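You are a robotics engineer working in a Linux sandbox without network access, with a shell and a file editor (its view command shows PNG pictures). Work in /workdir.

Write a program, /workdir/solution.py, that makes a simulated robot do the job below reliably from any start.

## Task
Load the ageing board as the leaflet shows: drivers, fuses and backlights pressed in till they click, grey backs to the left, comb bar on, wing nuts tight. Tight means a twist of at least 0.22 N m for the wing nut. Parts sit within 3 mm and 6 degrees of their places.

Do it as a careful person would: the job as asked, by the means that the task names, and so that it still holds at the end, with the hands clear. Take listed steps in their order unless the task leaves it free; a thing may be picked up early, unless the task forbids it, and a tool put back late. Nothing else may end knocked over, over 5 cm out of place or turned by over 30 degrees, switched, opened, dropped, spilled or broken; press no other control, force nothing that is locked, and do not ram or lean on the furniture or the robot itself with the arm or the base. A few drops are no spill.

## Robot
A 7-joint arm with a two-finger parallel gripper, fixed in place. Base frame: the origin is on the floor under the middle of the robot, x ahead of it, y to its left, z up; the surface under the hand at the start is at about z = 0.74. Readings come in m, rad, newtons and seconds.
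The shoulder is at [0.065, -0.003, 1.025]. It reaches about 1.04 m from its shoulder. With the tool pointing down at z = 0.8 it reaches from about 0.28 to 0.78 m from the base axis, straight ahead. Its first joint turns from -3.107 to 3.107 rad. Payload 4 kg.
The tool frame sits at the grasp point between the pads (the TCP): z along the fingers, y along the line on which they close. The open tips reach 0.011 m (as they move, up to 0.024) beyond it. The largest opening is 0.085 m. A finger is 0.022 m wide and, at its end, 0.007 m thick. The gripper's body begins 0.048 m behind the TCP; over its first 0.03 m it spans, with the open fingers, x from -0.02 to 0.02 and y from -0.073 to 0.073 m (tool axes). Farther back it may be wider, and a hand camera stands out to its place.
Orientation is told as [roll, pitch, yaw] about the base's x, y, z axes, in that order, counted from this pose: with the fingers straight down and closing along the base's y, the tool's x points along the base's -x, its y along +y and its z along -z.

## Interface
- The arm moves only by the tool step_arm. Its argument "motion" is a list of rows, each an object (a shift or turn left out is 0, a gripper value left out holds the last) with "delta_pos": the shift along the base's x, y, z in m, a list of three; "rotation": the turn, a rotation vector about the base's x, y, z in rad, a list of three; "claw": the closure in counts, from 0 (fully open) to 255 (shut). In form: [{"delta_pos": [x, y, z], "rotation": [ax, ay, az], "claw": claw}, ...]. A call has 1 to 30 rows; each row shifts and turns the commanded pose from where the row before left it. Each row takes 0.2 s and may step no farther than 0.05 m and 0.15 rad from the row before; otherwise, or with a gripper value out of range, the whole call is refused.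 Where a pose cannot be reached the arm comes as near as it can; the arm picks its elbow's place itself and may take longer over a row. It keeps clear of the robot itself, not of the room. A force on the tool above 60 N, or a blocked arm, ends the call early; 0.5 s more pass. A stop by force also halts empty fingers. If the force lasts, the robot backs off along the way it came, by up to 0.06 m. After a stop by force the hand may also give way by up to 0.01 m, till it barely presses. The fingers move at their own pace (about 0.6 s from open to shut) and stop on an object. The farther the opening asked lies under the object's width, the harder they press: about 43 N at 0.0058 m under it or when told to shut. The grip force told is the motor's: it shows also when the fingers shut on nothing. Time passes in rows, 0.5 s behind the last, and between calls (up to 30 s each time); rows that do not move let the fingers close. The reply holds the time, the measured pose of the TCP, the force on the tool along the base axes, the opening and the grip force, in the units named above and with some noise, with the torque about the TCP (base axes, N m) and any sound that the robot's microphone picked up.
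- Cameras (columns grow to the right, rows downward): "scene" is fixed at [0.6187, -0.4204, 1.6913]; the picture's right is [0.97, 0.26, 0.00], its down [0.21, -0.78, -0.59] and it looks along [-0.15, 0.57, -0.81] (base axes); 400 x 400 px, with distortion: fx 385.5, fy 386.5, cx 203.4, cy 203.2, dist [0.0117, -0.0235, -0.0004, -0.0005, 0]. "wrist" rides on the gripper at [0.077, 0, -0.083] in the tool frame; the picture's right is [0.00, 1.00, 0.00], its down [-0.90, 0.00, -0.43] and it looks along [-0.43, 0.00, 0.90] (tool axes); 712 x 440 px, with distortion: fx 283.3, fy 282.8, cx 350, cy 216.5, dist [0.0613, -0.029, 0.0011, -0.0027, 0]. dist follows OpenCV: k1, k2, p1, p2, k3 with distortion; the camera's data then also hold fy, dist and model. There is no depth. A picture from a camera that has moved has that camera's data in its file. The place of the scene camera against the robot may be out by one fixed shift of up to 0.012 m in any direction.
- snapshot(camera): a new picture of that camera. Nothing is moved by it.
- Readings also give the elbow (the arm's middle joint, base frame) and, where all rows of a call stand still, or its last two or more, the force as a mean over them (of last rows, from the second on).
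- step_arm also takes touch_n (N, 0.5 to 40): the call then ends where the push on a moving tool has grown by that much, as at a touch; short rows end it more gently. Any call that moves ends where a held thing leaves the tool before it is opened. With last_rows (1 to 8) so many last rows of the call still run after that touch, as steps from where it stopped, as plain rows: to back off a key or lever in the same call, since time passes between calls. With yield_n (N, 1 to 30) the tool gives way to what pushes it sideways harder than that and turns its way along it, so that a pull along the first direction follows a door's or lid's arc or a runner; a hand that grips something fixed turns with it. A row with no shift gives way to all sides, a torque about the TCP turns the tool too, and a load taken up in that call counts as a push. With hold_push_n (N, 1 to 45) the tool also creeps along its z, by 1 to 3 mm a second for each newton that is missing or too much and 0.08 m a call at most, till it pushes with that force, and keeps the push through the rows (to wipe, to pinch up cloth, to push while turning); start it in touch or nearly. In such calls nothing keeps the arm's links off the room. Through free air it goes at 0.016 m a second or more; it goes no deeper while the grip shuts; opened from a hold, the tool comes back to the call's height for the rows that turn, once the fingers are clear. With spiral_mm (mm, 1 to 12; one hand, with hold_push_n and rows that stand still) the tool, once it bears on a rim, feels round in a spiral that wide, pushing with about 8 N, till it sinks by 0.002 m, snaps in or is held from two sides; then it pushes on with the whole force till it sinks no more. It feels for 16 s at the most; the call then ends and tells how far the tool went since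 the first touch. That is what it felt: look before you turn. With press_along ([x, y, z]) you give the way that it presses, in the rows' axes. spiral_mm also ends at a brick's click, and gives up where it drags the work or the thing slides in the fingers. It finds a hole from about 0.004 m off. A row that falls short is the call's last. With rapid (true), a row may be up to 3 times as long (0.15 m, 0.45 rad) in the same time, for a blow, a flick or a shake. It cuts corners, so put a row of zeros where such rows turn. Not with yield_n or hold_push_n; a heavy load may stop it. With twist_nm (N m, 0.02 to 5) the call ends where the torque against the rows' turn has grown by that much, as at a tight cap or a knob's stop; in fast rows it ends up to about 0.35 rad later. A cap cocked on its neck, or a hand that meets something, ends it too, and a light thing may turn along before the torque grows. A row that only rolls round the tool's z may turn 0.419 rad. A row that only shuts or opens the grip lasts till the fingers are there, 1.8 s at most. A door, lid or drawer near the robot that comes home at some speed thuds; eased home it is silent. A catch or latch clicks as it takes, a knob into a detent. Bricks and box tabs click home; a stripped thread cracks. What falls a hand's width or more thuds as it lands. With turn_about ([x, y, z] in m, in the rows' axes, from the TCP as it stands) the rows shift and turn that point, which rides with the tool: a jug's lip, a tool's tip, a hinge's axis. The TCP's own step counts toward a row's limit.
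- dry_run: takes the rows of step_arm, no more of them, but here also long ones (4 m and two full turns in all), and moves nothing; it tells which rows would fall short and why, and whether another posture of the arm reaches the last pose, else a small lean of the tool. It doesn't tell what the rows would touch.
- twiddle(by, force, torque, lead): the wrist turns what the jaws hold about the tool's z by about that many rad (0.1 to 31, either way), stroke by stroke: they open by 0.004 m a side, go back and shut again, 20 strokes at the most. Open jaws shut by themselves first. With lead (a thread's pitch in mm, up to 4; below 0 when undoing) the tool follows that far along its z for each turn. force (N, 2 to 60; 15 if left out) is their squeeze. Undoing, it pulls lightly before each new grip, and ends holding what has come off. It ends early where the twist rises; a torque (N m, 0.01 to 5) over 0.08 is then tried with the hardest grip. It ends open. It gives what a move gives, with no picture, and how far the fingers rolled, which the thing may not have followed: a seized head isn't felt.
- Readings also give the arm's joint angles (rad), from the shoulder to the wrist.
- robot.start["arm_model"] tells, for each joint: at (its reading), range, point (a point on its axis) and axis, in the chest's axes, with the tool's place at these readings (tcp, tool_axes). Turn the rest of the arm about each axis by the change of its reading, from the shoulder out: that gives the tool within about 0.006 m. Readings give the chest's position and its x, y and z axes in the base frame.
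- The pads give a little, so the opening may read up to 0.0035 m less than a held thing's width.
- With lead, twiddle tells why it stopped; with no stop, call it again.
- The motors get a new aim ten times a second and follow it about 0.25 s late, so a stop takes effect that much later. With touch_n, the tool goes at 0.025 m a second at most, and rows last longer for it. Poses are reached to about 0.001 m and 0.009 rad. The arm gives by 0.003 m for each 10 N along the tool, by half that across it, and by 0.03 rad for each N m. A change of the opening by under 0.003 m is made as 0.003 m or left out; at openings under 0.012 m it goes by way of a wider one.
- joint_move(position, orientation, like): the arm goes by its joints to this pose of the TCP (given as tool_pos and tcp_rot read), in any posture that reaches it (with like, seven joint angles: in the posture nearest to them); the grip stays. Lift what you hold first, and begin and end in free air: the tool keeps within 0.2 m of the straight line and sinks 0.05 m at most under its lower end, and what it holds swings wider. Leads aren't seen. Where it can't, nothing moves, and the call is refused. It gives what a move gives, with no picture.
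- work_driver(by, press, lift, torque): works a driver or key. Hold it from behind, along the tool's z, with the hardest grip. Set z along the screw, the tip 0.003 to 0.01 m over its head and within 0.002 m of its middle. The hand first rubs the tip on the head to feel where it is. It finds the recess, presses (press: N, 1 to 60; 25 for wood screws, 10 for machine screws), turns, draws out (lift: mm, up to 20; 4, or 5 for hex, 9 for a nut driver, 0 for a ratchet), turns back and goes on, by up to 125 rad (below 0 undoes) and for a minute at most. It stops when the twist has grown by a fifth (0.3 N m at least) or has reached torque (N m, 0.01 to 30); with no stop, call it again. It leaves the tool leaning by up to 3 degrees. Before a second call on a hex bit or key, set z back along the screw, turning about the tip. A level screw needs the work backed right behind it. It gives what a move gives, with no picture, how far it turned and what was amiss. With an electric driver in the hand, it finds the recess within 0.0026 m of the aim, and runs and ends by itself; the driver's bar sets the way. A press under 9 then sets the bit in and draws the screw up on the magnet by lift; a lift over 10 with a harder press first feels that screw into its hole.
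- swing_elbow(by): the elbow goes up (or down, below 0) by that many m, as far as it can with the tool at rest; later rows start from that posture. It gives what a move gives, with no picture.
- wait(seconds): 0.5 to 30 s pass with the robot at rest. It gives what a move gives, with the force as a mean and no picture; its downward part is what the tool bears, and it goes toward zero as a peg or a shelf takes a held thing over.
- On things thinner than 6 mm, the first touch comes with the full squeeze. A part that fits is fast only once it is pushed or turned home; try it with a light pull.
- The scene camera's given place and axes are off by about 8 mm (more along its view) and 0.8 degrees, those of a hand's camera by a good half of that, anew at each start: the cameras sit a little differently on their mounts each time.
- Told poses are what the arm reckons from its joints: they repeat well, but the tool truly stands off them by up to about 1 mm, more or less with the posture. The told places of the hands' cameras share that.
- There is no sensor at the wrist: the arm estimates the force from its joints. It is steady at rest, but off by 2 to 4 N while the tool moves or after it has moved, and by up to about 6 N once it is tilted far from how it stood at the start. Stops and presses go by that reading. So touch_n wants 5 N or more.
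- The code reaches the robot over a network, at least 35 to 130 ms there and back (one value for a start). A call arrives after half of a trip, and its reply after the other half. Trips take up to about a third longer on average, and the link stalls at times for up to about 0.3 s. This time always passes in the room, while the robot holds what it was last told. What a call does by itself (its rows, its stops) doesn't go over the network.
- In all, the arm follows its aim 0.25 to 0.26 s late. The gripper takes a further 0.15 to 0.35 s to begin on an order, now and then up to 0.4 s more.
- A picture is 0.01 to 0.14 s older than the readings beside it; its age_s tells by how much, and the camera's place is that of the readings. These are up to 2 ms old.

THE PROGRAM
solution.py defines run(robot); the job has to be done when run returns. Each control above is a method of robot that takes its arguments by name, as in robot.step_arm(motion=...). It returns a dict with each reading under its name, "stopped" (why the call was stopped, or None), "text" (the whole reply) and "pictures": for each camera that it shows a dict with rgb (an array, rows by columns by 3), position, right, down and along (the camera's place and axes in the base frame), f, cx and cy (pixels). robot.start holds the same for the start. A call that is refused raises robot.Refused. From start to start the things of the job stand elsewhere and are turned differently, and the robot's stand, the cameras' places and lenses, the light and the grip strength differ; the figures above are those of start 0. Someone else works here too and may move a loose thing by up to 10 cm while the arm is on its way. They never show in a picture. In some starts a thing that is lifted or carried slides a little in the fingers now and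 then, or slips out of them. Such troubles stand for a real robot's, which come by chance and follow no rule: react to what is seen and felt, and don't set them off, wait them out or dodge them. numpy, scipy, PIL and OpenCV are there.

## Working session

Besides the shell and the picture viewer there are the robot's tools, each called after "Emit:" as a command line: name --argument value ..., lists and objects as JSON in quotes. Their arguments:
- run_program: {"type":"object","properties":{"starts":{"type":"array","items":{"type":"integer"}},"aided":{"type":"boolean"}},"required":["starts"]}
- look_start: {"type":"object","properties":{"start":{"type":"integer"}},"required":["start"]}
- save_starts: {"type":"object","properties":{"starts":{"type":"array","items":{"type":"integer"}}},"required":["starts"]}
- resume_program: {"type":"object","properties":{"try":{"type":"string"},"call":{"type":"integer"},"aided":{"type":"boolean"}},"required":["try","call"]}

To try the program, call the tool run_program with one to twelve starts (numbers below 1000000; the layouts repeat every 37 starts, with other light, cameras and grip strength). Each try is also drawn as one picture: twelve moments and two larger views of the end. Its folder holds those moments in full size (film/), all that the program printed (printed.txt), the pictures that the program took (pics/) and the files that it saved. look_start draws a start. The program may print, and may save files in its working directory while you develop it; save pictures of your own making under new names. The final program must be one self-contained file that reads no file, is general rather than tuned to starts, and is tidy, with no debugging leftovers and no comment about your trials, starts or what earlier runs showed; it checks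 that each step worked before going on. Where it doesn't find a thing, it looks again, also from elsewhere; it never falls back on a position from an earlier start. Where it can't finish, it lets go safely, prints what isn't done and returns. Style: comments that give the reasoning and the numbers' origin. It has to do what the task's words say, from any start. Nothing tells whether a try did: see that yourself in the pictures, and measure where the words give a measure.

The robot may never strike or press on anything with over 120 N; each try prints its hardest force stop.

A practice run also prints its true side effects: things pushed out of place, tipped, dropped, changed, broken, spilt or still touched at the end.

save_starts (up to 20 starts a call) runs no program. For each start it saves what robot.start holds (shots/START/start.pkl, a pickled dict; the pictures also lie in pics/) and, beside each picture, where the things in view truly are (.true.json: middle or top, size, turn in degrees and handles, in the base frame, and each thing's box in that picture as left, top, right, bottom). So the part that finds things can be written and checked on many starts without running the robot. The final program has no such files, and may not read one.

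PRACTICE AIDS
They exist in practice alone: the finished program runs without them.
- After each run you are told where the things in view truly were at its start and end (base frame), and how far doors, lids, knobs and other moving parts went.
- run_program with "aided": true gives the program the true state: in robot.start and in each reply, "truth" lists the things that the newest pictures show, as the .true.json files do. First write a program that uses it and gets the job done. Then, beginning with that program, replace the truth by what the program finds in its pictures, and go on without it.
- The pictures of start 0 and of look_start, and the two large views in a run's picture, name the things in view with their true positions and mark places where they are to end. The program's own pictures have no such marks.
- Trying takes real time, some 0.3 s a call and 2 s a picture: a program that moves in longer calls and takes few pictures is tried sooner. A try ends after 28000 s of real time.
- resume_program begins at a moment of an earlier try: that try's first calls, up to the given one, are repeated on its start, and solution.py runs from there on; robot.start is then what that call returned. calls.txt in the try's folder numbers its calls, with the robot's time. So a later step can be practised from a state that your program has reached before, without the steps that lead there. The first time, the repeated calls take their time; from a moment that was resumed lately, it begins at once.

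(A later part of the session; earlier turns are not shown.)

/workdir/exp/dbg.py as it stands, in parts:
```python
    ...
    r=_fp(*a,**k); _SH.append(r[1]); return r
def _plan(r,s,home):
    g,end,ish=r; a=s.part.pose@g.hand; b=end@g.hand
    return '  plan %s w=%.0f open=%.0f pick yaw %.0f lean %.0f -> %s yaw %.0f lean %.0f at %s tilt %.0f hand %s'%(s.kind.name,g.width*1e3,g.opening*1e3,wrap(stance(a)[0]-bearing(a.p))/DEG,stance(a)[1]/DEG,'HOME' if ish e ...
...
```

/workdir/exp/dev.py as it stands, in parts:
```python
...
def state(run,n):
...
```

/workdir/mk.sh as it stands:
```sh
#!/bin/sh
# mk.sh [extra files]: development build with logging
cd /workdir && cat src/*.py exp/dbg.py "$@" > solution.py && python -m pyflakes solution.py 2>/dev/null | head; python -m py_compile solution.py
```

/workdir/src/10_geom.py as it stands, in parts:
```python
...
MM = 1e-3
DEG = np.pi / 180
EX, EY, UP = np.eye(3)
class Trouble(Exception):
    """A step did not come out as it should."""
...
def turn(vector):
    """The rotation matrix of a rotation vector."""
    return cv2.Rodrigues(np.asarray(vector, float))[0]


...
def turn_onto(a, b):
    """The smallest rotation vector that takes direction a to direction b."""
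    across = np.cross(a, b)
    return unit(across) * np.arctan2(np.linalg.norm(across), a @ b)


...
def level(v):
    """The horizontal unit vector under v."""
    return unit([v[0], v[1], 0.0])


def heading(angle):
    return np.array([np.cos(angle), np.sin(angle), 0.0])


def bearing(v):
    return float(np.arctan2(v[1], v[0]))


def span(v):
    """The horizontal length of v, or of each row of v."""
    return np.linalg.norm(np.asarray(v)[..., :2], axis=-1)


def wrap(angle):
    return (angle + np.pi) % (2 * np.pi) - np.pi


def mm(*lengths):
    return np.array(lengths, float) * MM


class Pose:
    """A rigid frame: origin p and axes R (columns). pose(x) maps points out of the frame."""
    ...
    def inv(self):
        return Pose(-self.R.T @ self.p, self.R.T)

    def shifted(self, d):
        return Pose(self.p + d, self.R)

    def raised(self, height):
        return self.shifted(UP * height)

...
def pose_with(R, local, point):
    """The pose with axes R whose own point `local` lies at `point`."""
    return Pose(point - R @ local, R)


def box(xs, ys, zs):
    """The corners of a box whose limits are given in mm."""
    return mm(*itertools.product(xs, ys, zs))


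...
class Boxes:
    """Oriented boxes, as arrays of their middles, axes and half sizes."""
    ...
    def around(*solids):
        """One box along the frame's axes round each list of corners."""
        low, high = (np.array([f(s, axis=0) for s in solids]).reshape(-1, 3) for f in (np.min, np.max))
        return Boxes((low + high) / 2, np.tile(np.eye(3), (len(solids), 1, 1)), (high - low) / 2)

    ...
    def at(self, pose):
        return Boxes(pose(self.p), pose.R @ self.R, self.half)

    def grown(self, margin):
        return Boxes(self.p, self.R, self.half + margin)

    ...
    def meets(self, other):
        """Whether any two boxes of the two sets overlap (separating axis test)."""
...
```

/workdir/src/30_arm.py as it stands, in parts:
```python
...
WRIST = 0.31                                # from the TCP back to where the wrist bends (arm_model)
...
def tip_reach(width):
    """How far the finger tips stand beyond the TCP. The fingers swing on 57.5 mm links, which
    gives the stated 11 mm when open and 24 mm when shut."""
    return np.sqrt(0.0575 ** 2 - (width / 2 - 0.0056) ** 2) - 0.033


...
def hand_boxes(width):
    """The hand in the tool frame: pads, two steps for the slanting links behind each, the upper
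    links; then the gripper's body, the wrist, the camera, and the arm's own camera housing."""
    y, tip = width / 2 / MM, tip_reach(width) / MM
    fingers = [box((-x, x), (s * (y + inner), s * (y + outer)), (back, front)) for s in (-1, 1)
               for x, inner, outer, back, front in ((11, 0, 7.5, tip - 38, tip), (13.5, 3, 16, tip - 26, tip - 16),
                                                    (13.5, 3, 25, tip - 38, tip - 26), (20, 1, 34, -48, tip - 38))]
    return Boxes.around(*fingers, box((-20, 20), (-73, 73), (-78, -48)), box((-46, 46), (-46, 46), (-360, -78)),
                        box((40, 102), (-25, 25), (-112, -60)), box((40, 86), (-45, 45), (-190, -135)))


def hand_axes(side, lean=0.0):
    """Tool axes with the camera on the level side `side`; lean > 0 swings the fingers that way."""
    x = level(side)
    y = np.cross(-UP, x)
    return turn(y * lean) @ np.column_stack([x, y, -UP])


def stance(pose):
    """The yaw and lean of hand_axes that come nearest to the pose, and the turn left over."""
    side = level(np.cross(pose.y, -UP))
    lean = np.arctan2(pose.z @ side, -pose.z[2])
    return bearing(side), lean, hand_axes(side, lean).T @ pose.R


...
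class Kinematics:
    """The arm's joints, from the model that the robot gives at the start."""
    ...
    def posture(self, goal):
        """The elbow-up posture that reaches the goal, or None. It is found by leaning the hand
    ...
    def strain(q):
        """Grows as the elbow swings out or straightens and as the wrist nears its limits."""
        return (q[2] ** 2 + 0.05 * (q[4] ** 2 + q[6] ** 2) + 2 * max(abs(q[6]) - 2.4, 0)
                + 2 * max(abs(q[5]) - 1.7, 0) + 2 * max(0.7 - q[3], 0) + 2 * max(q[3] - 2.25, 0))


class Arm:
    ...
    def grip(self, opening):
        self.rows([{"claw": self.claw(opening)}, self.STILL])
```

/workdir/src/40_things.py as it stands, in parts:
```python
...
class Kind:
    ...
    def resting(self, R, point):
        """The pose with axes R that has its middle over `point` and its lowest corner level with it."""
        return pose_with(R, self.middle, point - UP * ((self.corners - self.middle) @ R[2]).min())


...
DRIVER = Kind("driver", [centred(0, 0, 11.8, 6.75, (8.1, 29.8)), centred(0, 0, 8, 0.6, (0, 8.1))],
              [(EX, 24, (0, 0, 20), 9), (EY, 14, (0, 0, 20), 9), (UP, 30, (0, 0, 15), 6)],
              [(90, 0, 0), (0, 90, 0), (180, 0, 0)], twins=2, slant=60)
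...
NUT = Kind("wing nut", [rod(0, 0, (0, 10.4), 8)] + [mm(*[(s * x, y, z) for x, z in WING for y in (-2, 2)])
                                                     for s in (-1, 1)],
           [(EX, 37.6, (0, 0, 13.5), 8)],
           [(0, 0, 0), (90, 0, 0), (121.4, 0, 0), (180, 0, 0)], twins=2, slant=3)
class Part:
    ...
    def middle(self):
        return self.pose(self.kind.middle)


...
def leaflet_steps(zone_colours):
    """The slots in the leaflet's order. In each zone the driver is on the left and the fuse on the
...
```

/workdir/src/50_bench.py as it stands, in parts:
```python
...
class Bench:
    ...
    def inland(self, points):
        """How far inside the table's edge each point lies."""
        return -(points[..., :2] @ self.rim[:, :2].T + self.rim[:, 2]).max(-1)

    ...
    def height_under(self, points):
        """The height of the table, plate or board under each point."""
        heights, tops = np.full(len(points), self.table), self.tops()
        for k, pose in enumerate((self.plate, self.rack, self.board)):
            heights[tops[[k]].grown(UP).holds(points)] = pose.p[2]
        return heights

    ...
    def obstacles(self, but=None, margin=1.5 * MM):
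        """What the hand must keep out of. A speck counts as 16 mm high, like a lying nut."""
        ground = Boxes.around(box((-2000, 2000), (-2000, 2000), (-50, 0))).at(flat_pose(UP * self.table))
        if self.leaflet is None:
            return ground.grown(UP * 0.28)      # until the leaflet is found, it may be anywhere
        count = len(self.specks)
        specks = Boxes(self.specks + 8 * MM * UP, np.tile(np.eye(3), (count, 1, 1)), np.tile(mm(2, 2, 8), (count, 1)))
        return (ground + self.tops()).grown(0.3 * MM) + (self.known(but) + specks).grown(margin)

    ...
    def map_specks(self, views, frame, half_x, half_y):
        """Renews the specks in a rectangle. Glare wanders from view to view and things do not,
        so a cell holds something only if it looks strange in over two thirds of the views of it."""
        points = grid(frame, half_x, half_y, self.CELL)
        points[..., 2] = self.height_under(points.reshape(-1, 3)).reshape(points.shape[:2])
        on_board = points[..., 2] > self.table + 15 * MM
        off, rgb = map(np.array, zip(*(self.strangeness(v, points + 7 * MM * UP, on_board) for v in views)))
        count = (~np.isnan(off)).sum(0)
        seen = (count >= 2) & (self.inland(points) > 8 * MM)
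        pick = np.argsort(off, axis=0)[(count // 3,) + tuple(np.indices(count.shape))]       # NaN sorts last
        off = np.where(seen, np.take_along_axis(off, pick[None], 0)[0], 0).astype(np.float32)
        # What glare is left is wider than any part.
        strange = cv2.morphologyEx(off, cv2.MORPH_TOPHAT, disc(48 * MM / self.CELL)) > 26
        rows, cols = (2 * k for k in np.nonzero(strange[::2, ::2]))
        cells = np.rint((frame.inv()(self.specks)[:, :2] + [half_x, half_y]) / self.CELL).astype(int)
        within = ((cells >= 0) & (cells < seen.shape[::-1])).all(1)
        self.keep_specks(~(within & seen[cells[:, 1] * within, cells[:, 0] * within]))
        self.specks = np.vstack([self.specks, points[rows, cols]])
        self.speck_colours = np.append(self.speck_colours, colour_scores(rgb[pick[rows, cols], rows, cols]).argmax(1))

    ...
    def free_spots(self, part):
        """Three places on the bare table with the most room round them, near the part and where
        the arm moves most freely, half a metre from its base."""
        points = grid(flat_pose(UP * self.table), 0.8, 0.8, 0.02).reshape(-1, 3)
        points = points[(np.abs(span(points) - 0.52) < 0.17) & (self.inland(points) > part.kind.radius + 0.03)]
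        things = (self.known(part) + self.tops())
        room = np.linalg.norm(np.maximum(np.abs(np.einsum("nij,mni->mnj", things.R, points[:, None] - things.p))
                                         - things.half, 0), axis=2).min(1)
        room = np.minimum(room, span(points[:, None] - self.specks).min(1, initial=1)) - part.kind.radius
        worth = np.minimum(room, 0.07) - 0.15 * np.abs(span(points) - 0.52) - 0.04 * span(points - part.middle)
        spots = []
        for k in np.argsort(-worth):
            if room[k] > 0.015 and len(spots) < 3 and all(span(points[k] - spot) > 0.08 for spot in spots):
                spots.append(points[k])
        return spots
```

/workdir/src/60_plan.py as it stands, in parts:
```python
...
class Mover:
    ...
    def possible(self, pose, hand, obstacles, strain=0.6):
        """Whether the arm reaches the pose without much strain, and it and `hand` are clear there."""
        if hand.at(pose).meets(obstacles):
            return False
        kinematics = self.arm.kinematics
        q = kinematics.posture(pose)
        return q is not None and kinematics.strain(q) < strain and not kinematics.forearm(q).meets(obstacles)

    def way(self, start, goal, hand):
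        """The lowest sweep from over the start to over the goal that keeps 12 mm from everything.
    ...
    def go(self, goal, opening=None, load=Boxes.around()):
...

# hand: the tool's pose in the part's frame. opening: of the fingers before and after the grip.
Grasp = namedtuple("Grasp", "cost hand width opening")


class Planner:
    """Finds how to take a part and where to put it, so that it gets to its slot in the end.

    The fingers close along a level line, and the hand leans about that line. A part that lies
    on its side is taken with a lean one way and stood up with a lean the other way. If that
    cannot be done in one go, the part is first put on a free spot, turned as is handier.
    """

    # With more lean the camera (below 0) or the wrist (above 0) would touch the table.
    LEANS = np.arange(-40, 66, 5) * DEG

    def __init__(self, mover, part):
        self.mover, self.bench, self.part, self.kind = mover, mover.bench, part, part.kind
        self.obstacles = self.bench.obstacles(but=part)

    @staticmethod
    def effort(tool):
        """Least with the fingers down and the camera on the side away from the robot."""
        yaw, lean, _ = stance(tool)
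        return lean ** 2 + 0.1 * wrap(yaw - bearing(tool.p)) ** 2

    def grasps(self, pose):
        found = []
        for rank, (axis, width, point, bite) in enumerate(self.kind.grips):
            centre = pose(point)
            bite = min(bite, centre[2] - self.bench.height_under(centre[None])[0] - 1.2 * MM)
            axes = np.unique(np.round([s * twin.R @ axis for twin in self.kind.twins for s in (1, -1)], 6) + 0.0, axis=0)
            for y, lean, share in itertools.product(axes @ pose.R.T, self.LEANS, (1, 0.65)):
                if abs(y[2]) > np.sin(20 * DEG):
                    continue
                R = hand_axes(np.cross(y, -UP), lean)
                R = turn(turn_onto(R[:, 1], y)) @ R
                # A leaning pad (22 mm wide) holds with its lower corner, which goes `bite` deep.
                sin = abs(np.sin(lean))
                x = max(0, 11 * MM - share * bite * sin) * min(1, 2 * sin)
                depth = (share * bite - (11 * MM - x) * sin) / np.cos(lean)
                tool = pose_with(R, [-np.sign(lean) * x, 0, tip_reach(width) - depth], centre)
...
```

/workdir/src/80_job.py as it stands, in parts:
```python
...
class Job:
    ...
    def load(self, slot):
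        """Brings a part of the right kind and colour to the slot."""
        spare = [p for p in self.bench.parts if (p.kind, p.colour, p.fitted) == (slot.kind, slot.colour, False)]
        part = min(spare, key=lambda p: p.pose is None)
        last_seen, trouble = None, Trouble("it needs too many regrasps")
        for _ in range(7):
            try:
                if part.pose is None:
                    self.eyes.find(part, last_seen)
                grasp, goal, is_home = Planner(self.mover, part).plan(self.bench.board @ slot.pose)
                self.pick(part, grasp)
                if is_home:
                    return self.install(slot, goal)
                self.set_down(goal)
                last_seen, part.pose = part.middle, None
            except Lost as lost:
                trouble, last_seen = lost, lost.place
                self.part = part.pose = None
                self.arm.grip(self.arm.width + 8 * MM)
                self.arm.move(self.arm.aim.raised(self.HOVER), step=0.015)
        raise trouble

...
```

View /workdir/v/a.png

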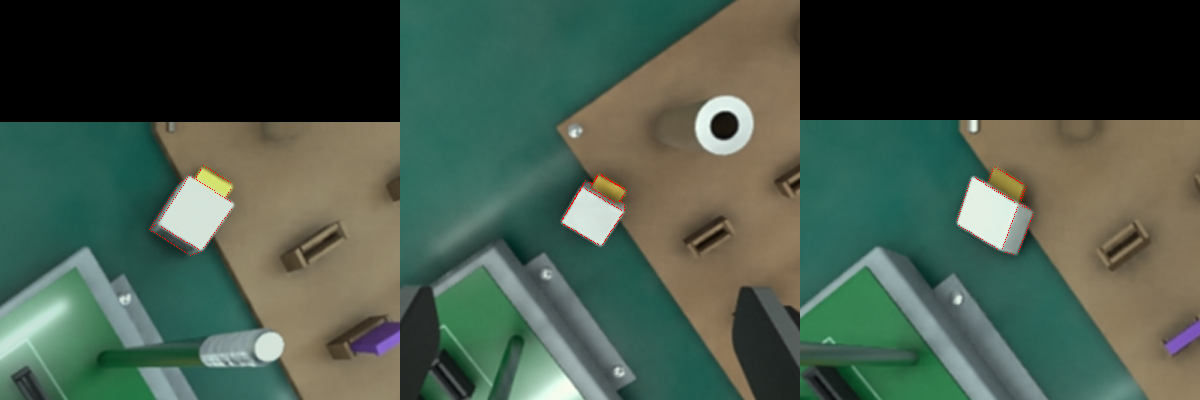

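```bash
cd /workdir && python - <<'E'
s=open('src/60_plan.py').read()
i=s.index("# hand: the tool's pose")
s=s[:i]+'''# hand: the tool's pose in the part's frame. opening: of the fingers before and after the grip.
Grasp = namedtuple("Grasp", "cost hand width opening")


class Grasps(list):
    """The grasps of a part that rests in one way, with their costs and axes as arrays."""

    # With more lean the camera (below 0) or the wrist (above 0) would touch the table.
    LEANS = np.arange(-40, 66, 5) * DEG

    def __init__(self, kind, pose, floor):
        for rank, (axis, width, point, bite) in enumerate(kind.grips):
            centre = pose(point)
            bite = min(bite, centre[2] - floor - 1.2 * MM)
            axes = np.unique(np.round([s * twin.R @ axis for twin in kind.twins for s in (1, -1)], 6) + 0.0, axis=0)
            axes = [y for y in axes @ pose.R.T if abs(y[2]) < np.sin(20 * DEG)]
            for y, lean, share in itertools.product(axes, self.LEANS, (1, 0.65)):
                R = hand_axes(np.cross(y, -UP), lean)
                R = turn(turn_onto(R[:, 1], y)) @ R
                # A leaning pad (22 mm wide) holds with its lower corner, which goes `bite` deep.
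                sin = abs(np.sin(lean))
                x = max(0, 11 * MM - share * bite * sin) * min(1, 2 * sin)
                depth = (share * bite - (11 * MM - x) * sin) / np.cos(lean)
                hand = pose.inv() @ pose_with(R, [-np.sign(lean) * x, 0, tip_reach(width) - depth], centre)
                if depth > 0.2 * MM and not hand_boxes(width)[8:].at(hand).meets(kind.boxes.grown(2 * MM)):
                    self += [Grasp(0.8 * rank + 1 - share + extra, hand, width, max(width + gap, 14 * MM))
                             for extra, gap in ((0, 10 * MM), (0.4, 5.5 * MM))]
        self.costs = np.array([grasp.cost for grasp in self])
        self.axes = np.array([grasp.hand.R for grasp in self]).reshape(-1, 3, 3)

    def efforts(self, pose):
        """For each grasp of the part at this pose, a figure that is least with the fingers down and
        the camera on the side away from the robot, and infinite where the hand cannot be."""
        _, y, z = (pose.R @ self.axes).transpose(2, 1, 0)
        yaw = np.arctan2(y[0], -y[1])
        lean = np.arctan2(z[0] * np.cos(yaw) + z[1] * np.sin(yaw), -z[2])
        inward = np.maximum(-level(pose.p) @ z, 0)      # fingers that point at the robot strain its wrist
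        effort = lean ** 2 + 2 * inward ** 2 + 0.1 * wrap(yaw - bearing(pose.p)) ** 2
        fair = (np.abs(y[2]) < 0.35) & (lean > self.LEANS[0] - 0.1) & (lean < self.LEANS[-1] + 0.1)
        return np.where(fair, effort, np.inf)


class Planner:
    """Finds how to take a part and where to put it, so that it gets to its slot in the end.

    The fingers close along a level line, and the hand leans about that line. A part that lies
    on its side is taken with a lean one way and stood up with a lean the other way. If that
    cannot be done in one go, the part is first put on a free spot, turned as is handier.
    """

    def __init__(self, mover, part, home):
        self.mover, self.bench, self.part, self.kind, self.home = mover, mover.bench, part, part.kind, home
        self.obstacles, self.verdicts = self.bench.obstacles(but=part), {}

    def works(self, grasp, pose):
        """Whether the hand can be in this grasp of the part at this pose, and can rise from there."""
        key = id(grasp), pose.p.tobytes(), pose.R.tobytes()
        if key not in self.verdicts:
            tool, hand = pose @ grasp.hand, hand_boxes(grasp.opening) + hand_boxes(grasp.width)
            self.verdicts[key] = (self.mover.possible(tool, hand, self.obstacles)
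                                  and self.mover.possible(tool.raised(0.1), hand, self.obstacles, strain=1.5))
        return self.verdicts[key]

    def options(self, grasps, pose, goal):
        """The cost of each grasp for taking the part from the pose to each twin of the goal."""
        ends = [goal @ twin for twin in self.kind.twins]
        costs = grasps.costs + grasps.efforts(pose) + np.array([grasps.efforts(end) for end in ends])
        if goal is self.home:
            costs[:, -grasps.axes[:, 2, 2] < np.cos(self.kind.slant)] = np.inf
        return ends, costs

    def transfer(self, grasps, pose, goal):
        """The easiest grasp that works at both ends, and the twin that it leads to; or None."""
        ends, costs = self.options(grasps, pose, goal)
        for flat in np.argsort(costs, axis=None)[:np.isfinite(costs).sum()]:
            grasp, end = grasps[flat % len(grasps)], ends[flat // len(grasps)]
            if self.works(grasp, pose) and self.works(grasp, end):
                return grasp, end
        return None

    @functools.cached_property
    def stages(self):
        """Poses to let the part go in on the free spots, each with the pose it then rests in and
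        its grasps there. A nut falls onto its foot from a tilt of up to 30 degrees, as its middle
        is then still over it."""
        kind, stages = self.kind, []
        for rest in kind.rests:
            grasps = Grasps(kind, kind.resting(rest, np.zeros(3)), 0)
            tilts = (0, 12, 24) if kind is NUT and rest[2, 2] > 0.99 else (0,)
            for spot, yaw, tilt in itertools.product(self.bench.free_spots(self.part), range(0, 360, 30), tilts):
                R = turn(UP * (bearing(spot) + yaw * DEG)) @ rest
                stages.append((kind.resting(R @ turn(EX * tilt * DEG), spot), kind.resting(R, spot), grasps, tilt / 20))
        return stages

    def search(self, grasps, pose, regrasps):
        """The first step of a way home with so many regrasps, or None."""
        if not regrasps:
            return self.transfer(grasps, pose, self.home)
        ranked = []
        for release, rest, onward, cost in self.stages:
            cost += self.options(grasps, pose, release)[1].min(initial=np.inf)
            if regrasps == 1:
                cost += self.options(onward, rest, self.home)[1].min(initial=np.inf)
            ranked.append((cost, release, rest, onward))
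        for cost, release, rest, onward in sorted(ranked, key=lambda r: r[0])[:30]:
            step = cost < np.inf and self.transfer(grasps, pose, release)
            if step and self.search(onward, rest, regrasps - 1):
                return step
        return None

    def plan(self):
        """The next grasp, the pose to take the part to, and whether that is its home."""
        pose = self.part.pose
        grasps = Grasps(self.kind, pose, self.bench.height_under(self.part.middle[None])[0])
        for regrasps in range(3):
            step = self.search(grasps, pose, regrasps)
            if step:
                return *step, regrasps == 0
            grasps.costs[[not self.works(grasp, pose) for grasp in grasps]] = np.inf
        raise Trouble(f"the {self.kind.name} cannot be gripped where it lies")
'''
open('src/60_plan.py','w').write(s)
s=open('src/80_job.py').read()
s=s.replace("Planner(self.mover, part).plan(self.bench.board @ slot.pose)","Planner(self.mover, part, self.bench.board @ slot.pose).plan()")
open('src/80_job.py','w').write(s)
s=open('exp/dbg.py').read()
s=s.replace("def _plan(r,s,home):","def _plan(r,s):")
open('exp/dbg.py','w').write(s)
s=open('src/50_bench.py').read()
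s=s.replace("(self.inland(points) > 8 * MM)","(self.inland(points) > 12 * MM)")
s=s.replace('''        count = len(self.specks)
        specks = Boxes(self.specks + 8 * MM * UP, np.tile(np.eye(3), (count, 1, 1)), np.tile(mm(2, 2, 8), (count, 1)))
''','''        low = self.specks[self.specks[:, 2] < self.table + 0.01]        # those on the board are mostly glare
        specks = Boxes(low + 8 * MM * UP, np.tile(np.eye(3), (len(low), 1, 1)), np.tile(mm(1, 1, 8), (len(low), 1)))
''')
s=s.replace("len(spots) < 3","len(spots) < 4").replace('"""Three places','"""Four places')
open('src/50_bench.py','w').write(s)
E
cat > exp/t5.py <<'E'
exec(open('/workdir/exp/dev.py').read())
def desc(P,r):
    g,end,ish=r; a=P.part.pose@g.hand; b=end@g.hand
    return '%s w=%.0f open=%.0f pick yaw %.0f lean %.0f -> %s yaw %.0f lean %.0f at %s tilt %.0f hand %s'%(P.kind.name,g.width*1e3,g.opening*1e3,wrap(stance(a)[0]-bearing(a.p))/DEG,stance(a)[1]/DEG,'HOME' if ish else 'stage',wrap(stance(b)[0]-bearing(b.p))/DEG,stance(b)[1]/DEG,(P.bench.board.inv()(end.p)*1e3).round(),end.tilt/DEG,(g.hand.p*1e3).round(1))
def simulate(j,verbose=True):
    b=j.bench; bad=0
    j.arm.move=lambda *p,**k: setattr(j.arm,'aim',p[-1]) if p else None
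    for slot in leaflet_steps(b.zone_colours):
        sp=[p for p in b.parts if (p.kind,p.colour,p.fitted)==(slot.kind,slot.colour,False) and p.pose]
        if not sp: continue
        part=sp[0]
        for _ in range(3):
            t=time.time(); P=Planner(j.mover,part,b.board@slot.pose)
            try: r=P.plan()
            except Trouble as e: print(slot.name,e,'%.1fs'%(time.time()-t)); bad+=1; break
            t1=time.time()-t; d=desc(P,r); g=r[0]
            try:
                j.mover.go((part.pose@g.hand).raised(0.035),g.opening); part.pose=None; j.arm.reply['width']=g.width
                j.mover.go((r[1]@g.hand).raised(slot.depth+0.012 if r[2] else .035),load=part.kind.boxes.at(g.hand.inv()))
            except Trouble as e: d+=' !!'+str(e); bad+=1
            if verbose or '!!' in d: print(d,'%.1fs %.1fs'%(t1,time.time()-t-t1))
            part.pose=r[1]
            if part.kind is NUT and not r[2] and part.pose.tilt<0.5: part.pose=NUT.resting(turn(UP*bearing(part.pose.x)),np.append(part.middle[:2],b.table))
            if r[2]: part.fitted=True; break
    return bad
if __name__=='__main__':
    simulate(state('011_start0',69))
E
python exp/t5.py
```

```text
white driver the driver cannot be gripped where it lies 17.8s
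driver w=24 open=34 pick yaw -24 lean 55 -> HOME yaw 19 lean -36 at [-17. -37.   2.] tilt 0 hand [-0.  17.3 33.2] 0.1s 0.2s
driver w=24 open=34 pick yaw -62 lean 25 -> stage yaw 60 lean 26 at [-553. -169.  -15.] tilt 90 hand [ 0.  21.1 17.9] 2.4s 0.6s
driver w=24 open=34 pick yaw 59 lean -40 -> HOME yaw 28 lean 50 at [ 61. -37.   2.] tilt 0 hand [ 0.  22.  27.1] 0.1s 0.5s
fuse w=5 open=15 pick yaw -48 lean -0 -> HOME yaw -74 lean 0 at [-59. -37.   3.] tilt 0 hand [-0.   0.  34.4] 0.0s 0.1s
fuse w=5 open=15 pick yaw -45 lean -0 -> HOME yaw -67 lean 0 at [ 19. -37.   3.] tilt 0 hand [-0.   0.  34.4] 0.0s 0.1s
fuse w=5 open=15 pick yaw -42 lean -0 -> HOME yaw -59 lean 0 at [ 97. -37.   3.] tilt 0 hand [-0.   0.  34.4] 0.0s 0.0s
backlight w=38 open=48 pick yaw -97 lean -0 -> HOME yaw -80 lean -0 at [-104.   18.    2.] tilt 0 hand [ 0.  -0.  90.9] 0.0s 0.0s
backlight w=38 open=48 pick yaw 77 lean 0 -> HOME yaw 102 lean 0 at [-78.  18.   2.] tilt 0 hand [ 0.  -0.  90.9] 0.0s 0.1s
backlight w=38 open=48 pick yaw 73 lean 0 -> HOME yaw 105 lean 0 at [-52.  18.   2.] tilt 0 hand [ 0.  -0.  90.9] 0.0s 0.1s
backlight w=38 open=48 pick yaw -95 lean -0 -> HOME yaw -73 lean -0 at [-26.  18.   2.] tilt 0 hand [ 0.  -0.  90.9] 0.0s 0.1s
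backlight w=38 open=48 pick yaw 67 lean 0 -> HOME yaw 110 lean 0 at [-0. 18.  2.] tilt 0 hand [ 0.  -0.  90.9] 0.0s 0.1s
backlight w=38 open=48 pick yaw -110 lean -0 -> HOME yaw -68 lean -0 at [26. 18.  2.] tilt 0 hand [ 0.  -0.  90.9] 0.0s 0.1s
backlight w=38 open=48 pick yaw -96 lean -0 -> HOME yaw -66 lean -0 at [52. 18.  2.] tilt 0 hand [ 0.  -0.  90.9] 0.0s 0.1s
backlight w=38 open=48 pick yaw -105 lean -0 -> HOME yaw -64 lean -0 at [78. 18.  2.] tilt 0 hand [ 0.  -0.  90.9] 0.0s 0.1s
backlight w=38 open=48 pick yaw -101 lean -0 -> HOME yaw -61 lean -0 at [104.  18.   2.] tilt 0 hand [ 0.  -0.  90.9] 0.0s 0.1s
spacer tube w=18 open=28 pick yaw 8 lean 5 -> HOME yaw 6 lean 5 at [-140.   18.    0.] tilt 0 hand [ 0.1  0.2 89.3] 0.1s 0.2s
spacer tube w=18 open=28 pick yaw 12 lean 15 -> HOME yaw -29 lean 15 at [140.  18.   0.] tilt 0 hand [-0.1 -0.1 90.4] 0.1s 0.2s
comb bar w=24 open=34 pick yaw -61 lean -0 -> HOME yaw -70 lean -0 at [-0. 18. 82.] tilt 0 hand [-0.   0.  31.1] 0.0s 0.0s
wing nut w=38 open=48 pick yaw -2 lean -0 -> stage yaw -0 lean -1 at [ 147. -194.  -14.] tilt 90 hand [ 0.  16.  13.7] 2.1s 0.0s
wing nut w=38 open=48 pick yaw 0 lean -40 -> stage yaw 0 lean 38 at [-509. -118.  -20.] tilt 12 hand [ 0.  20.2 19.8] 1.0s 0.1s
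wing nut w=38 open=48 pick yaw 0 lean 0 -> HOME yaw 6 lean -0 at [-140.   18.   96.] tilt 0 hand [ 0.   0.  28.5] 0.0s 0.1s
```

```bash
cd /workdir && python - <<'E'
s=open('src/60_plan.py').read()
s=s.replace("(1, 0.65))","(1, 0.7, 0.45))").replace("[:30]:","[:60]:")
open('src/60_plan.py','w').write(s)
s=open('src/30_arm.py').read()
s=s.replace("box((-46, 46), (-46, 46), (-360, -78))","box((-50, 50), (-50, 50), (-360, -76))").replace("box((40, 102), (-25, 25), (-112, -60))","box((40, 105), (-28, 28), (-112, -57))")
open('src/30_arm.py','w').write(s)
E
python exp/t5.py | grep -v backlight; ./mk.sh
```

```text
driver w=24 open=34 pick yaw -31 lean 5 -> stage yaw -60 lean -5 at [-563. -158.  -15.] tilt 90 hand [ 0.  19.3 16.5] 51.9s 0.1s
driver w=30 open=40 pick yaw 31 lean 60 -> stage yaw 88 lean -30 at [-591.  -62.  -10.] tilt 90 hand [15.  15.8 15. ] 30.1s 0.2s
driver w=14 open=24 pick yaw 0 lean 50 -> HOME yaw -77 lean -40 at [-95. -37.   2.] tilt 0 hand [15.2 -0.  31.7] 0.1s 0.3s
driver w=24 open=34 pick yaw -24 lean 55 -> HOME yaw 19 lean -36 at [-17. -37.   2.] tilt 0 hand [-0.  17.3 33.2] 0.1s 0.2s
driver w=24 open=34 pick yaw -62 lean 25 -> stage yaw 60 lean 26 at [-553. -169.  -15.] tilt 90 hand [ 0.  21.1 17.9] 3.7s 0.7s
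driver w=24 open=34 pick yaw 59 lean -40 -> HOME yaw 28 lean 50 at [ 61. -37.   2.] tilt 0 hand [ 0.  21.7 27.1] 0.1s 0.5s
fuse w=5 open=15 pick yaw -48 lean -0 -> HOME yaw -74 lean 0 at [-59. -37.   3.] tilt 0 hand [-0.   0.  34.4] 0.1s 0.1s
fuse w=5 open=15 pick yaw -45 lean -0 -> HOME yaw -67 lean 0 at [ 19. -37.   3.] tilt 0 hand [-0.   0.  34.4] 0.1s 0.1s
fuse w=5 open=15 pick yaw -42 lean -0 -> HOME yaw -59 lean 0 at [ 97. -37.   3.] tilt 0 hand [-0.   0.  34.4] 0.1s 0.0s
spacer tube w=18 open=28 pick yaw 8 lean 5 -> HOME yaw 6 lean 5 at [-140.   18.    0.] tilt 0 hand [ 0.1  0.2 89.3] 0.2s 0.2s
spacer tube w=18 open=28 pick yaw 12 lean 15 -> HOME yaw -29 lean 15 at [140.  18.   0.] tilt 0 hand [-0.1 -0.1 90.4] 0.2s 0.2s
comb bar w=24 open=34 pick yaw -61 lean -0 -> HOME yaw -70 lean -0 at [-0. 18. 82.] tilt 0 hand [-0.   0.  31.1] 0.0s 0.0s
wing nut w=38 open=48 pick yaw -2 lean -10 -> stage yaw 31 lean 67 at [ 238. -189.  -20.] tilt 12 hand [ 0.  21.4 13.8] 1.5s 0.1s
wing nut w=38 open=48 pick yaw 30 lean 0 -> HOME yaw 6 lean -0 at [-140.   18.   96.] tilt 0 hand [ 0.   0.  28.5] 0.0s 0.1s
```

```bash
cd /workdir && cat > exp/t6.py <<'E'
exec(open('/workdir/exp/t5.py').read().split("if __name__")[0])
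j=state('011_start0',69); b=j.bench
slot=leaflet_steps(b.zone_colours)[0]
part=[p for p in b.parts if p.kind is DRIVER and p.colour=='white'][0]
P=Planner(j.mover,part,b.board@slot.pose)
print([(b.board.inv()(s)*1e3).round()[:2] for s in b.free_spots(part)])
rest=DRIVER.resting(DRIVER.rests[0],np.zeros(3)); G=Grasps(DRIVER,rest,0)
ends,costs=P.options(G,rest.shifted([.5,0,0]),P.home)
for e,c in zip(ends,costs):
    for k in np.nonzero(np.isfinite(c))[0]:
        g=G[k]
        if g.opening>0.03 and g.cost<0.1:
            t=e@g.hand; hand=hand_boxes(g.opening); q=j.arm.kinematics.posture(t)
            print('pick lean %.0f home yaw %.0f lean %.0f'%(stance(rest@g.hand)[1]/DEG,wrap(stance(t)[0]-bearing(t.p))/DEG,stance(t)[1]/DEG),'hit',[i for i in range(12) if hand[[i]].at(t).meets(P.obstacles)],q if q is None else (q.round(2),round(Kinematics.strain(q),2)),P.works(g,e))
print(j.arm.kinematics.low,j.arm.kinematics.high)
for r in (0.4,0.5,0.6,0.7,0.8,0.9):
    print(r,end=' ')
    for yaw in (0,45,90,135,180):
        ok=[l for l in range(-40,70,5) if j.mover.possible(Pose([r,0,0.765],hand_axes(heading(yaw*DEG),l*DEG)),Boxes.around(),Boxes.around())]
        print(yaw,(min(ok),max(ok)) if ok else None,end='; ')
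    print()
E
python exp/t6.py
```

```text
[array([-511., -116.]), array([-567., -172.]), array([-511.,  -31.]), array([  98., -130.])]
pick lean -40 home yaw -169 lean 50 hit [0, 7, 8, 9] None False
pick lean -35 home yaw -169 lean 55 hit [0, 7, 8, 9] None False
pick lean 45 home yaw 11 lean -45 hit [3, 8, 9] None False
pick lean 50 home yaw 11 lean -40 hit [3, 8, 9] (array([0.7 , 1.23, 0.03, 0.78, 0.04, 1.83, 0.1 ]), np.float64(0.26)) False
pick lean 55 home yaw 11 lean -35 hit [3, 8, 9] (array([0.7 , 1.14, 0.03, 0.93, 0.04, 1.68, 0.1 ]), np.float64(0.0)) False
pick lean 60 home yaw 11 lean -30 hit [3, 8, 9] (array([0.7 , 1.06, 0.02, 1.06, 0.03, 1.54, 0.1 ]), np.float64(0.0)) False
pick lean 65 home yaw 11 lean -25 hit [3, 8, 9] (array([0.69, 0.98, 0.02, 1.19, 0.03, 1.41, 0.1 ]), np.float64(0.0)) False
pick lean -40 home yaw 12 lean 50 hit [4] None False
pick lean -35 home yaw 12 lean 55 hit [4] None False
pick lean 45 home yaw -168 lean -45 hit [] None False
pick lean 50 home yaw -168 lean -40 hit [] None False
pick lean 55 home yaw -168 lean -35 hit [] None False
pick lean 60 home yaw -168 lean -30 hit [] (array([ 0.43,  0.6 , -0.19,  2.34,  0.02, -0.31, -2.93]), np.float64(1.72)) False
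pick lean 65 home yaw -168 lean -25 hit [] (array([ 0.47,  0.57, -0.16,  2.26, -0.03, -0.11, -2.91]), np.float64(1.5)) False
[-3.054 -2.199 -3.054  0.035 -3.054 -2.042 -3.054] [3.054 2.199 3.054 2.531 3.054 2.042 3.054]
0.4 0 (-40, 10); 45 (-40, 20); 90 (-40, 25); 135 (-10, 10); 180 None; 
0.5 0 (-40, 30); 45 (-40, 65); 90 (-40, 35); 135 (-25, 10); 180 None; 
0.6 0 (-30, 65); 45 (-40, 35); 90 (-40, 65); 135 (-35, 20); 180 None; 
0.7 0 (-10, 65); 45 (-20, 45); 90 (-40, 60); 135 (-40, 15); 180 None; 
0.8 0 (5, 65); 45 (10, 60); 90 None; 135 (-40, -10); 180 None; 
0.9 0 (25, 65); 45 (40, 65); 90 None; 135 None; 180 None; 
```

```bash
cd /workdir && python - <<'E'
s=open('src/60_plan.py').read()
s=s.replace('''    def efforts(self, pose):
        """For each grasp of the part at this pose, a figure that is least with the fingers down and
        the camera on the side away from the robot, and infinite where the hand cannot be."""
''','''    def efforts(self, pose, kinematics):
        """For each grasp of the part at this pose, a quick figure that is least with the fingers down,
        the camera on the side away from the robot and the elbow half bent; infinite if out of the question."""
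''')
s=s.replace('''        inward = np.maximum(-level(pose.p) @ z, 0)      # fingers that point at the robot strain its wrist
        effort = lean ** 2 + 2 * inward ** 2 + 0.1 * wrap(yaw - bearing(pose.p)) ** 2
        fair = (np.abs(y[2]) < 0.35) & (lean > self.LEANS[0] - 0.1) & (lean < self.LEANS[-1] + 0.1)
        return np.where(fair, effort, np.inf)
''','''        stretch = np.abs(np.linalg.norm(pose(self.points) - WRIST * z.T - kinematics.points[1], axis=1) - 0.5)
        yaw = np.abs(wrap(yaw - bearing(pose.p)))
        fair = (np.abs(y[2]) < 0.35) & (np.abs(lean - self.LEANS.mean()) < 58 * DEG) & (stretch < 0.22) & (yaw < 2.8)
        return np.where(fair, lean ** 2 + 0.1 * yaw ** 2 + (stretch / 0.22) ** 6, np.inf)
''')
s=s.replace('''.reshape(-1, 3, 3)
''','''.reshape(-1, 3, 3)
        self.points = np.array([grasp.hand.p for grasp in self]).reshape(-1, 3)
''')
s=s.replace('''        ends = [goal @ twin for twin in self.kind.twins]
        costs = grasps.costs + grasps.efforts(pose) + np.array([grasps.efforts(end) for end in ends])
        if goal is self.home:
            costs[:, -grasps.axes[:, 2, 2] < np.cos(self.kind.slant)] = np.inf
        return ends, costs
''','''        ends = [goal @ twin for twin in self.kind.twins]
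        efforts = np.array([grasps.efforts(p, self.mover.arm.kinematics) for p in (pose, *ends)])
        costs = grasps.costs + efforts[0] + efforts[1:]
        if goal is self.home:
            costs[:, -grasps.axes[:, 2, 2] < np.cos(self.kind.slant)] = np.inf
            costs += grasps.at_home
        return ends, costs
''')
s=s.replace('''        self.costs = np.array([grasp.cost''','''        self.at_home = 0.0      # added to the costs at the slot, once it is known which grasps work there
        self.costs = np.array([grasp.cost''')
s=s.replace('''        kind, stages = self.kind, []
        for rest in kind.rests:
            grasps = Grasps(kind, kind.resting(rest, np.zeros(3)), 0)
''','''        kind, stages, spots = self.kind, [], self.bench.free_spots(self.part)
        for rest in kind.rests:
            grasps = Grasps(kind, kind.resting(rest, np.zeros(3)), 0)
            ends, costs = self.options(grasps, self.home, self.home)
            grasps.at_home = np.array([[0 if cost < np.inf and self.works(grasp, end) else np.inf
                                        for grasp, cost in zip(grasps, row)] for end, row in zip(ends, costs)])
''')
s=s.replace("itertools.product(self.bench.free_spots(self.part), range","itertools.product(spots, range")
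open('src/60_plan.py','w').write(s)
s=open('src/50_bench.py').read()
s=s.replace("np.abs(span(points) - 0.52) < 0.17","np.abs(span(points) - 0.58) < 0.18").replace("np.abs(span(points) - 0.52)","np.abs(span(points) - 0.58)").replace("half a metre from its base","0.58 m from its base")
open('src/50_bench.py','w').write(s)
E
python exp/t5.py | grep -v backlight; ./mk.sh
```

```text
driver w=24 open=34 pick yaw -31 lean 5 -> stage yaw -0 lean -5 at [-519.  -47.  -15.] tilt 90 hand [ 0.  19.3 16.5] 2.9s 0.1s
driver w=30 open=40 pick yaw -92 lean 60 -> stage yaw -149 lean -30 at [-575.   -3.  -10.] tilt 90 hand [-15.   15.8  15. ] 5.2s 0.2s
driver w=14 open=24 pick yaw -61 lean 50 -> HOME yaw -77 lean -40 at [-95. -37.   2.] tilt 0 hand [-15.2   0.   31.7] 0.1s 0.2s
driver w=24 open=34 pick yaw -24 lean 55 -> HOME yaw 19 lean -36 at [-17. -37.   2.] tilt 0 hand [-0.  17.3 33.2] 0.1s 0.2s
driver w=24 open=34 pick yaw 118 lean -25 -> stage yaw -30 lean -26 at [-511.  -44.  -15.] tilt 90 hand [ 0.  21.1 17.9] 5.4s 0.4s
driver w=24 open=34 pick yaw -31 lean 65 -> HOME yaw 27 lean -25 at [ 61. -37.   2.] tilt 0 hand [-0.  14.6 37.2] 0.1s 0.6s
fuse w=5 open=15 pick yaw -48 lean -0 -> HOME yaw -74 lean 0 at [-59. -37.   3.] tilt 0 hand [-0.   0.  34.4] 0.1s 0.1s
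fuse w=5 open=15 pick yaw -45 lean 5 -> HOME yaw -67 lean 5 at [ 19. -37.   3.] tilt 0 hand [ 0.1  0.  35.3] 0.1s 0.1s
fuse w=5 open=15 pick yaw -42 lean 10 -> HOME yaw -59 lean 10 at [ 97. -37.   3.] tilt 0 hand [-0.1  0.  36. ] 0.1s 0.1s
spacer tube w=18 open=28 pick yaw 8 lean 10 -> HOME yaw 6 lean 10 at [-140.   18.    0.] tilt 0 hand [ 0.1  0.2 89.9] 0.2s 0.1s
spacer tube w=18 open=28 pick yaw 12 lean 20 -> HOME yaw -29 lean 20 at [140.  18.   0.] tilt 0 hand [-0.4 -0.7 90.7] 0.2s 0.1s
comb bar w=24 open=34 pick yaw -61 lean -0 -> HOME yaw -70 lean -0 at [-0. 18. 82.] tilt 0 hand [-0.   0.  31.1] 0.0s 0.0s
wing nut w=38 open=48 pick yaw -2 lean -20 -> stage yaw -92 lean 45 at [ 265. -184.  -18.] tilt 24 hand [ 0.  20.5 14.4] 2.7s 0.1s
wing nut w=38 open=48 pick yaw -90 lean 0 -> HOME yaw 6 lean -0 at [-140.   18.   96.] tilt 0 hand [ 0.   0.  28.5] 0.0s 0.1s
```

```bash
cd /workdir && sed -i 's|(stretch / 0.22) \*\* 6|(stretch / 0.22) ** 12|; s|tilt / 20|tilt / 8|' src/60_plan.py && ./mk.sh
```

```text
(no output)
```

Emit:
run_program --starts '[0]' --aided true

```text
start 0: the program ran to its end; ended at 409 s after 242 calls; force stops 0; side effects: none; picture: runs/012_start0/film.png
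truly, at the start (base frame, m): blue comb bar middle [0.437, 0.048, 0.747], turned -55.0 degrees; silver spacer tube middle [0.754, 0.097, 0.785], turned -45.0 degrees; silver spacer tube middle [0.811, 0.04, 0.785], turned -45.0 degrees; white plug-in backlight middle [0.282, 0.453, 0.786], turned -45.0 degrees; white plug-in backlight middle [0.291, 0.551, 0.786], turned -45.0 degrees; white plug-in backlight middle [0.277, 0.353, 0.786], turned -45.0 degrees; green plug-in backlight middle [0.185, 0.445, 0.786], turned -45.0 degrees; green plug-in backlight middle [0.383, 0.459, 0.786], turned -45.0 degrees; green plug-in backlight middle [0.236, 0.499, 0.786], turned -45.0 degrees; orange plug-in backlight middle [0.337, 0.505, 0.786], turned -45.0 degrees; orange plug-in backlight middle [0.33, 0.406, 0.786], turned -45.0 degrees; orange plug-in backlight middle [0.231, 0.399, 0.786], turned -45.0 degrees; green driver block middle [0.571, 0.034, 0.747], turned -110.0 degrees; orange driver block middle [0.818, -0.12, 0.747], turned 20.0 degrees; white driver block middle [0.709, 0.126, 0.75], turned -110.0 degrees; purple fuse middle [0.668, 0.032, 0.757], turned -45.0 degrees
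truly, at the end (base frame, m): blue comb bar middle [0.437, 0.048, 0.747], turned -55.0 degrees; silver spacer tube middle [0.754, 0.097, 0.785], turned -45.0 degrees; silver spacer tube middle [0.811, 0.04, 0.785], turned -45.0 degrees; white plug-in backlight middle [0.277, 0.353, 0.786], turned -45.0 degrees; green plug-in backlight middle [0.185, 0.445, 0.786], turned -45.0 degrees; orange plug-in backlight middle [0.33, 0.406, 0.786], turned -45.0 degrees; orange plug-in backlight middle [0.231, 0.399, 0.786], turned -45.0 degrees; green driver block middle [0.484, 0.226, 0.779], turned -44.0 degrees; orange driver block middle [0.54, 0.17, 0.779], turned -45.0 degrees; white driver block middle [0.429, 0.281, 0.779], turned 135.0 degrees; purple fuse middle [0.669, 0.031, 0.757], turned -45.0 degrees; purple fuse middle [0.707, -0.007, 0.757], turned -45.0 degrees; purple fuse middle [0.746, -0.046, 0.757], turned -45.0 degrees; wing nut middle [0.621, -0.083, 0.748], turned 80.0 degrees; wing nut middle [0.709, -0.083, 0.752], turned 67.0 degrees
Stopped: it does not go in.
Not done: fuse of the white zone, fuse of the green zone, fuse of the orange zone, white backlight 1, white backlight 2, white backlight 3, green backlight 1, green backlight 2, green backlight 3, orange backlight 1, orange backlight 2, orange backlight 3, left spacer tube, right spacer tube, comb bar, left wing nut, right wing nut
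```

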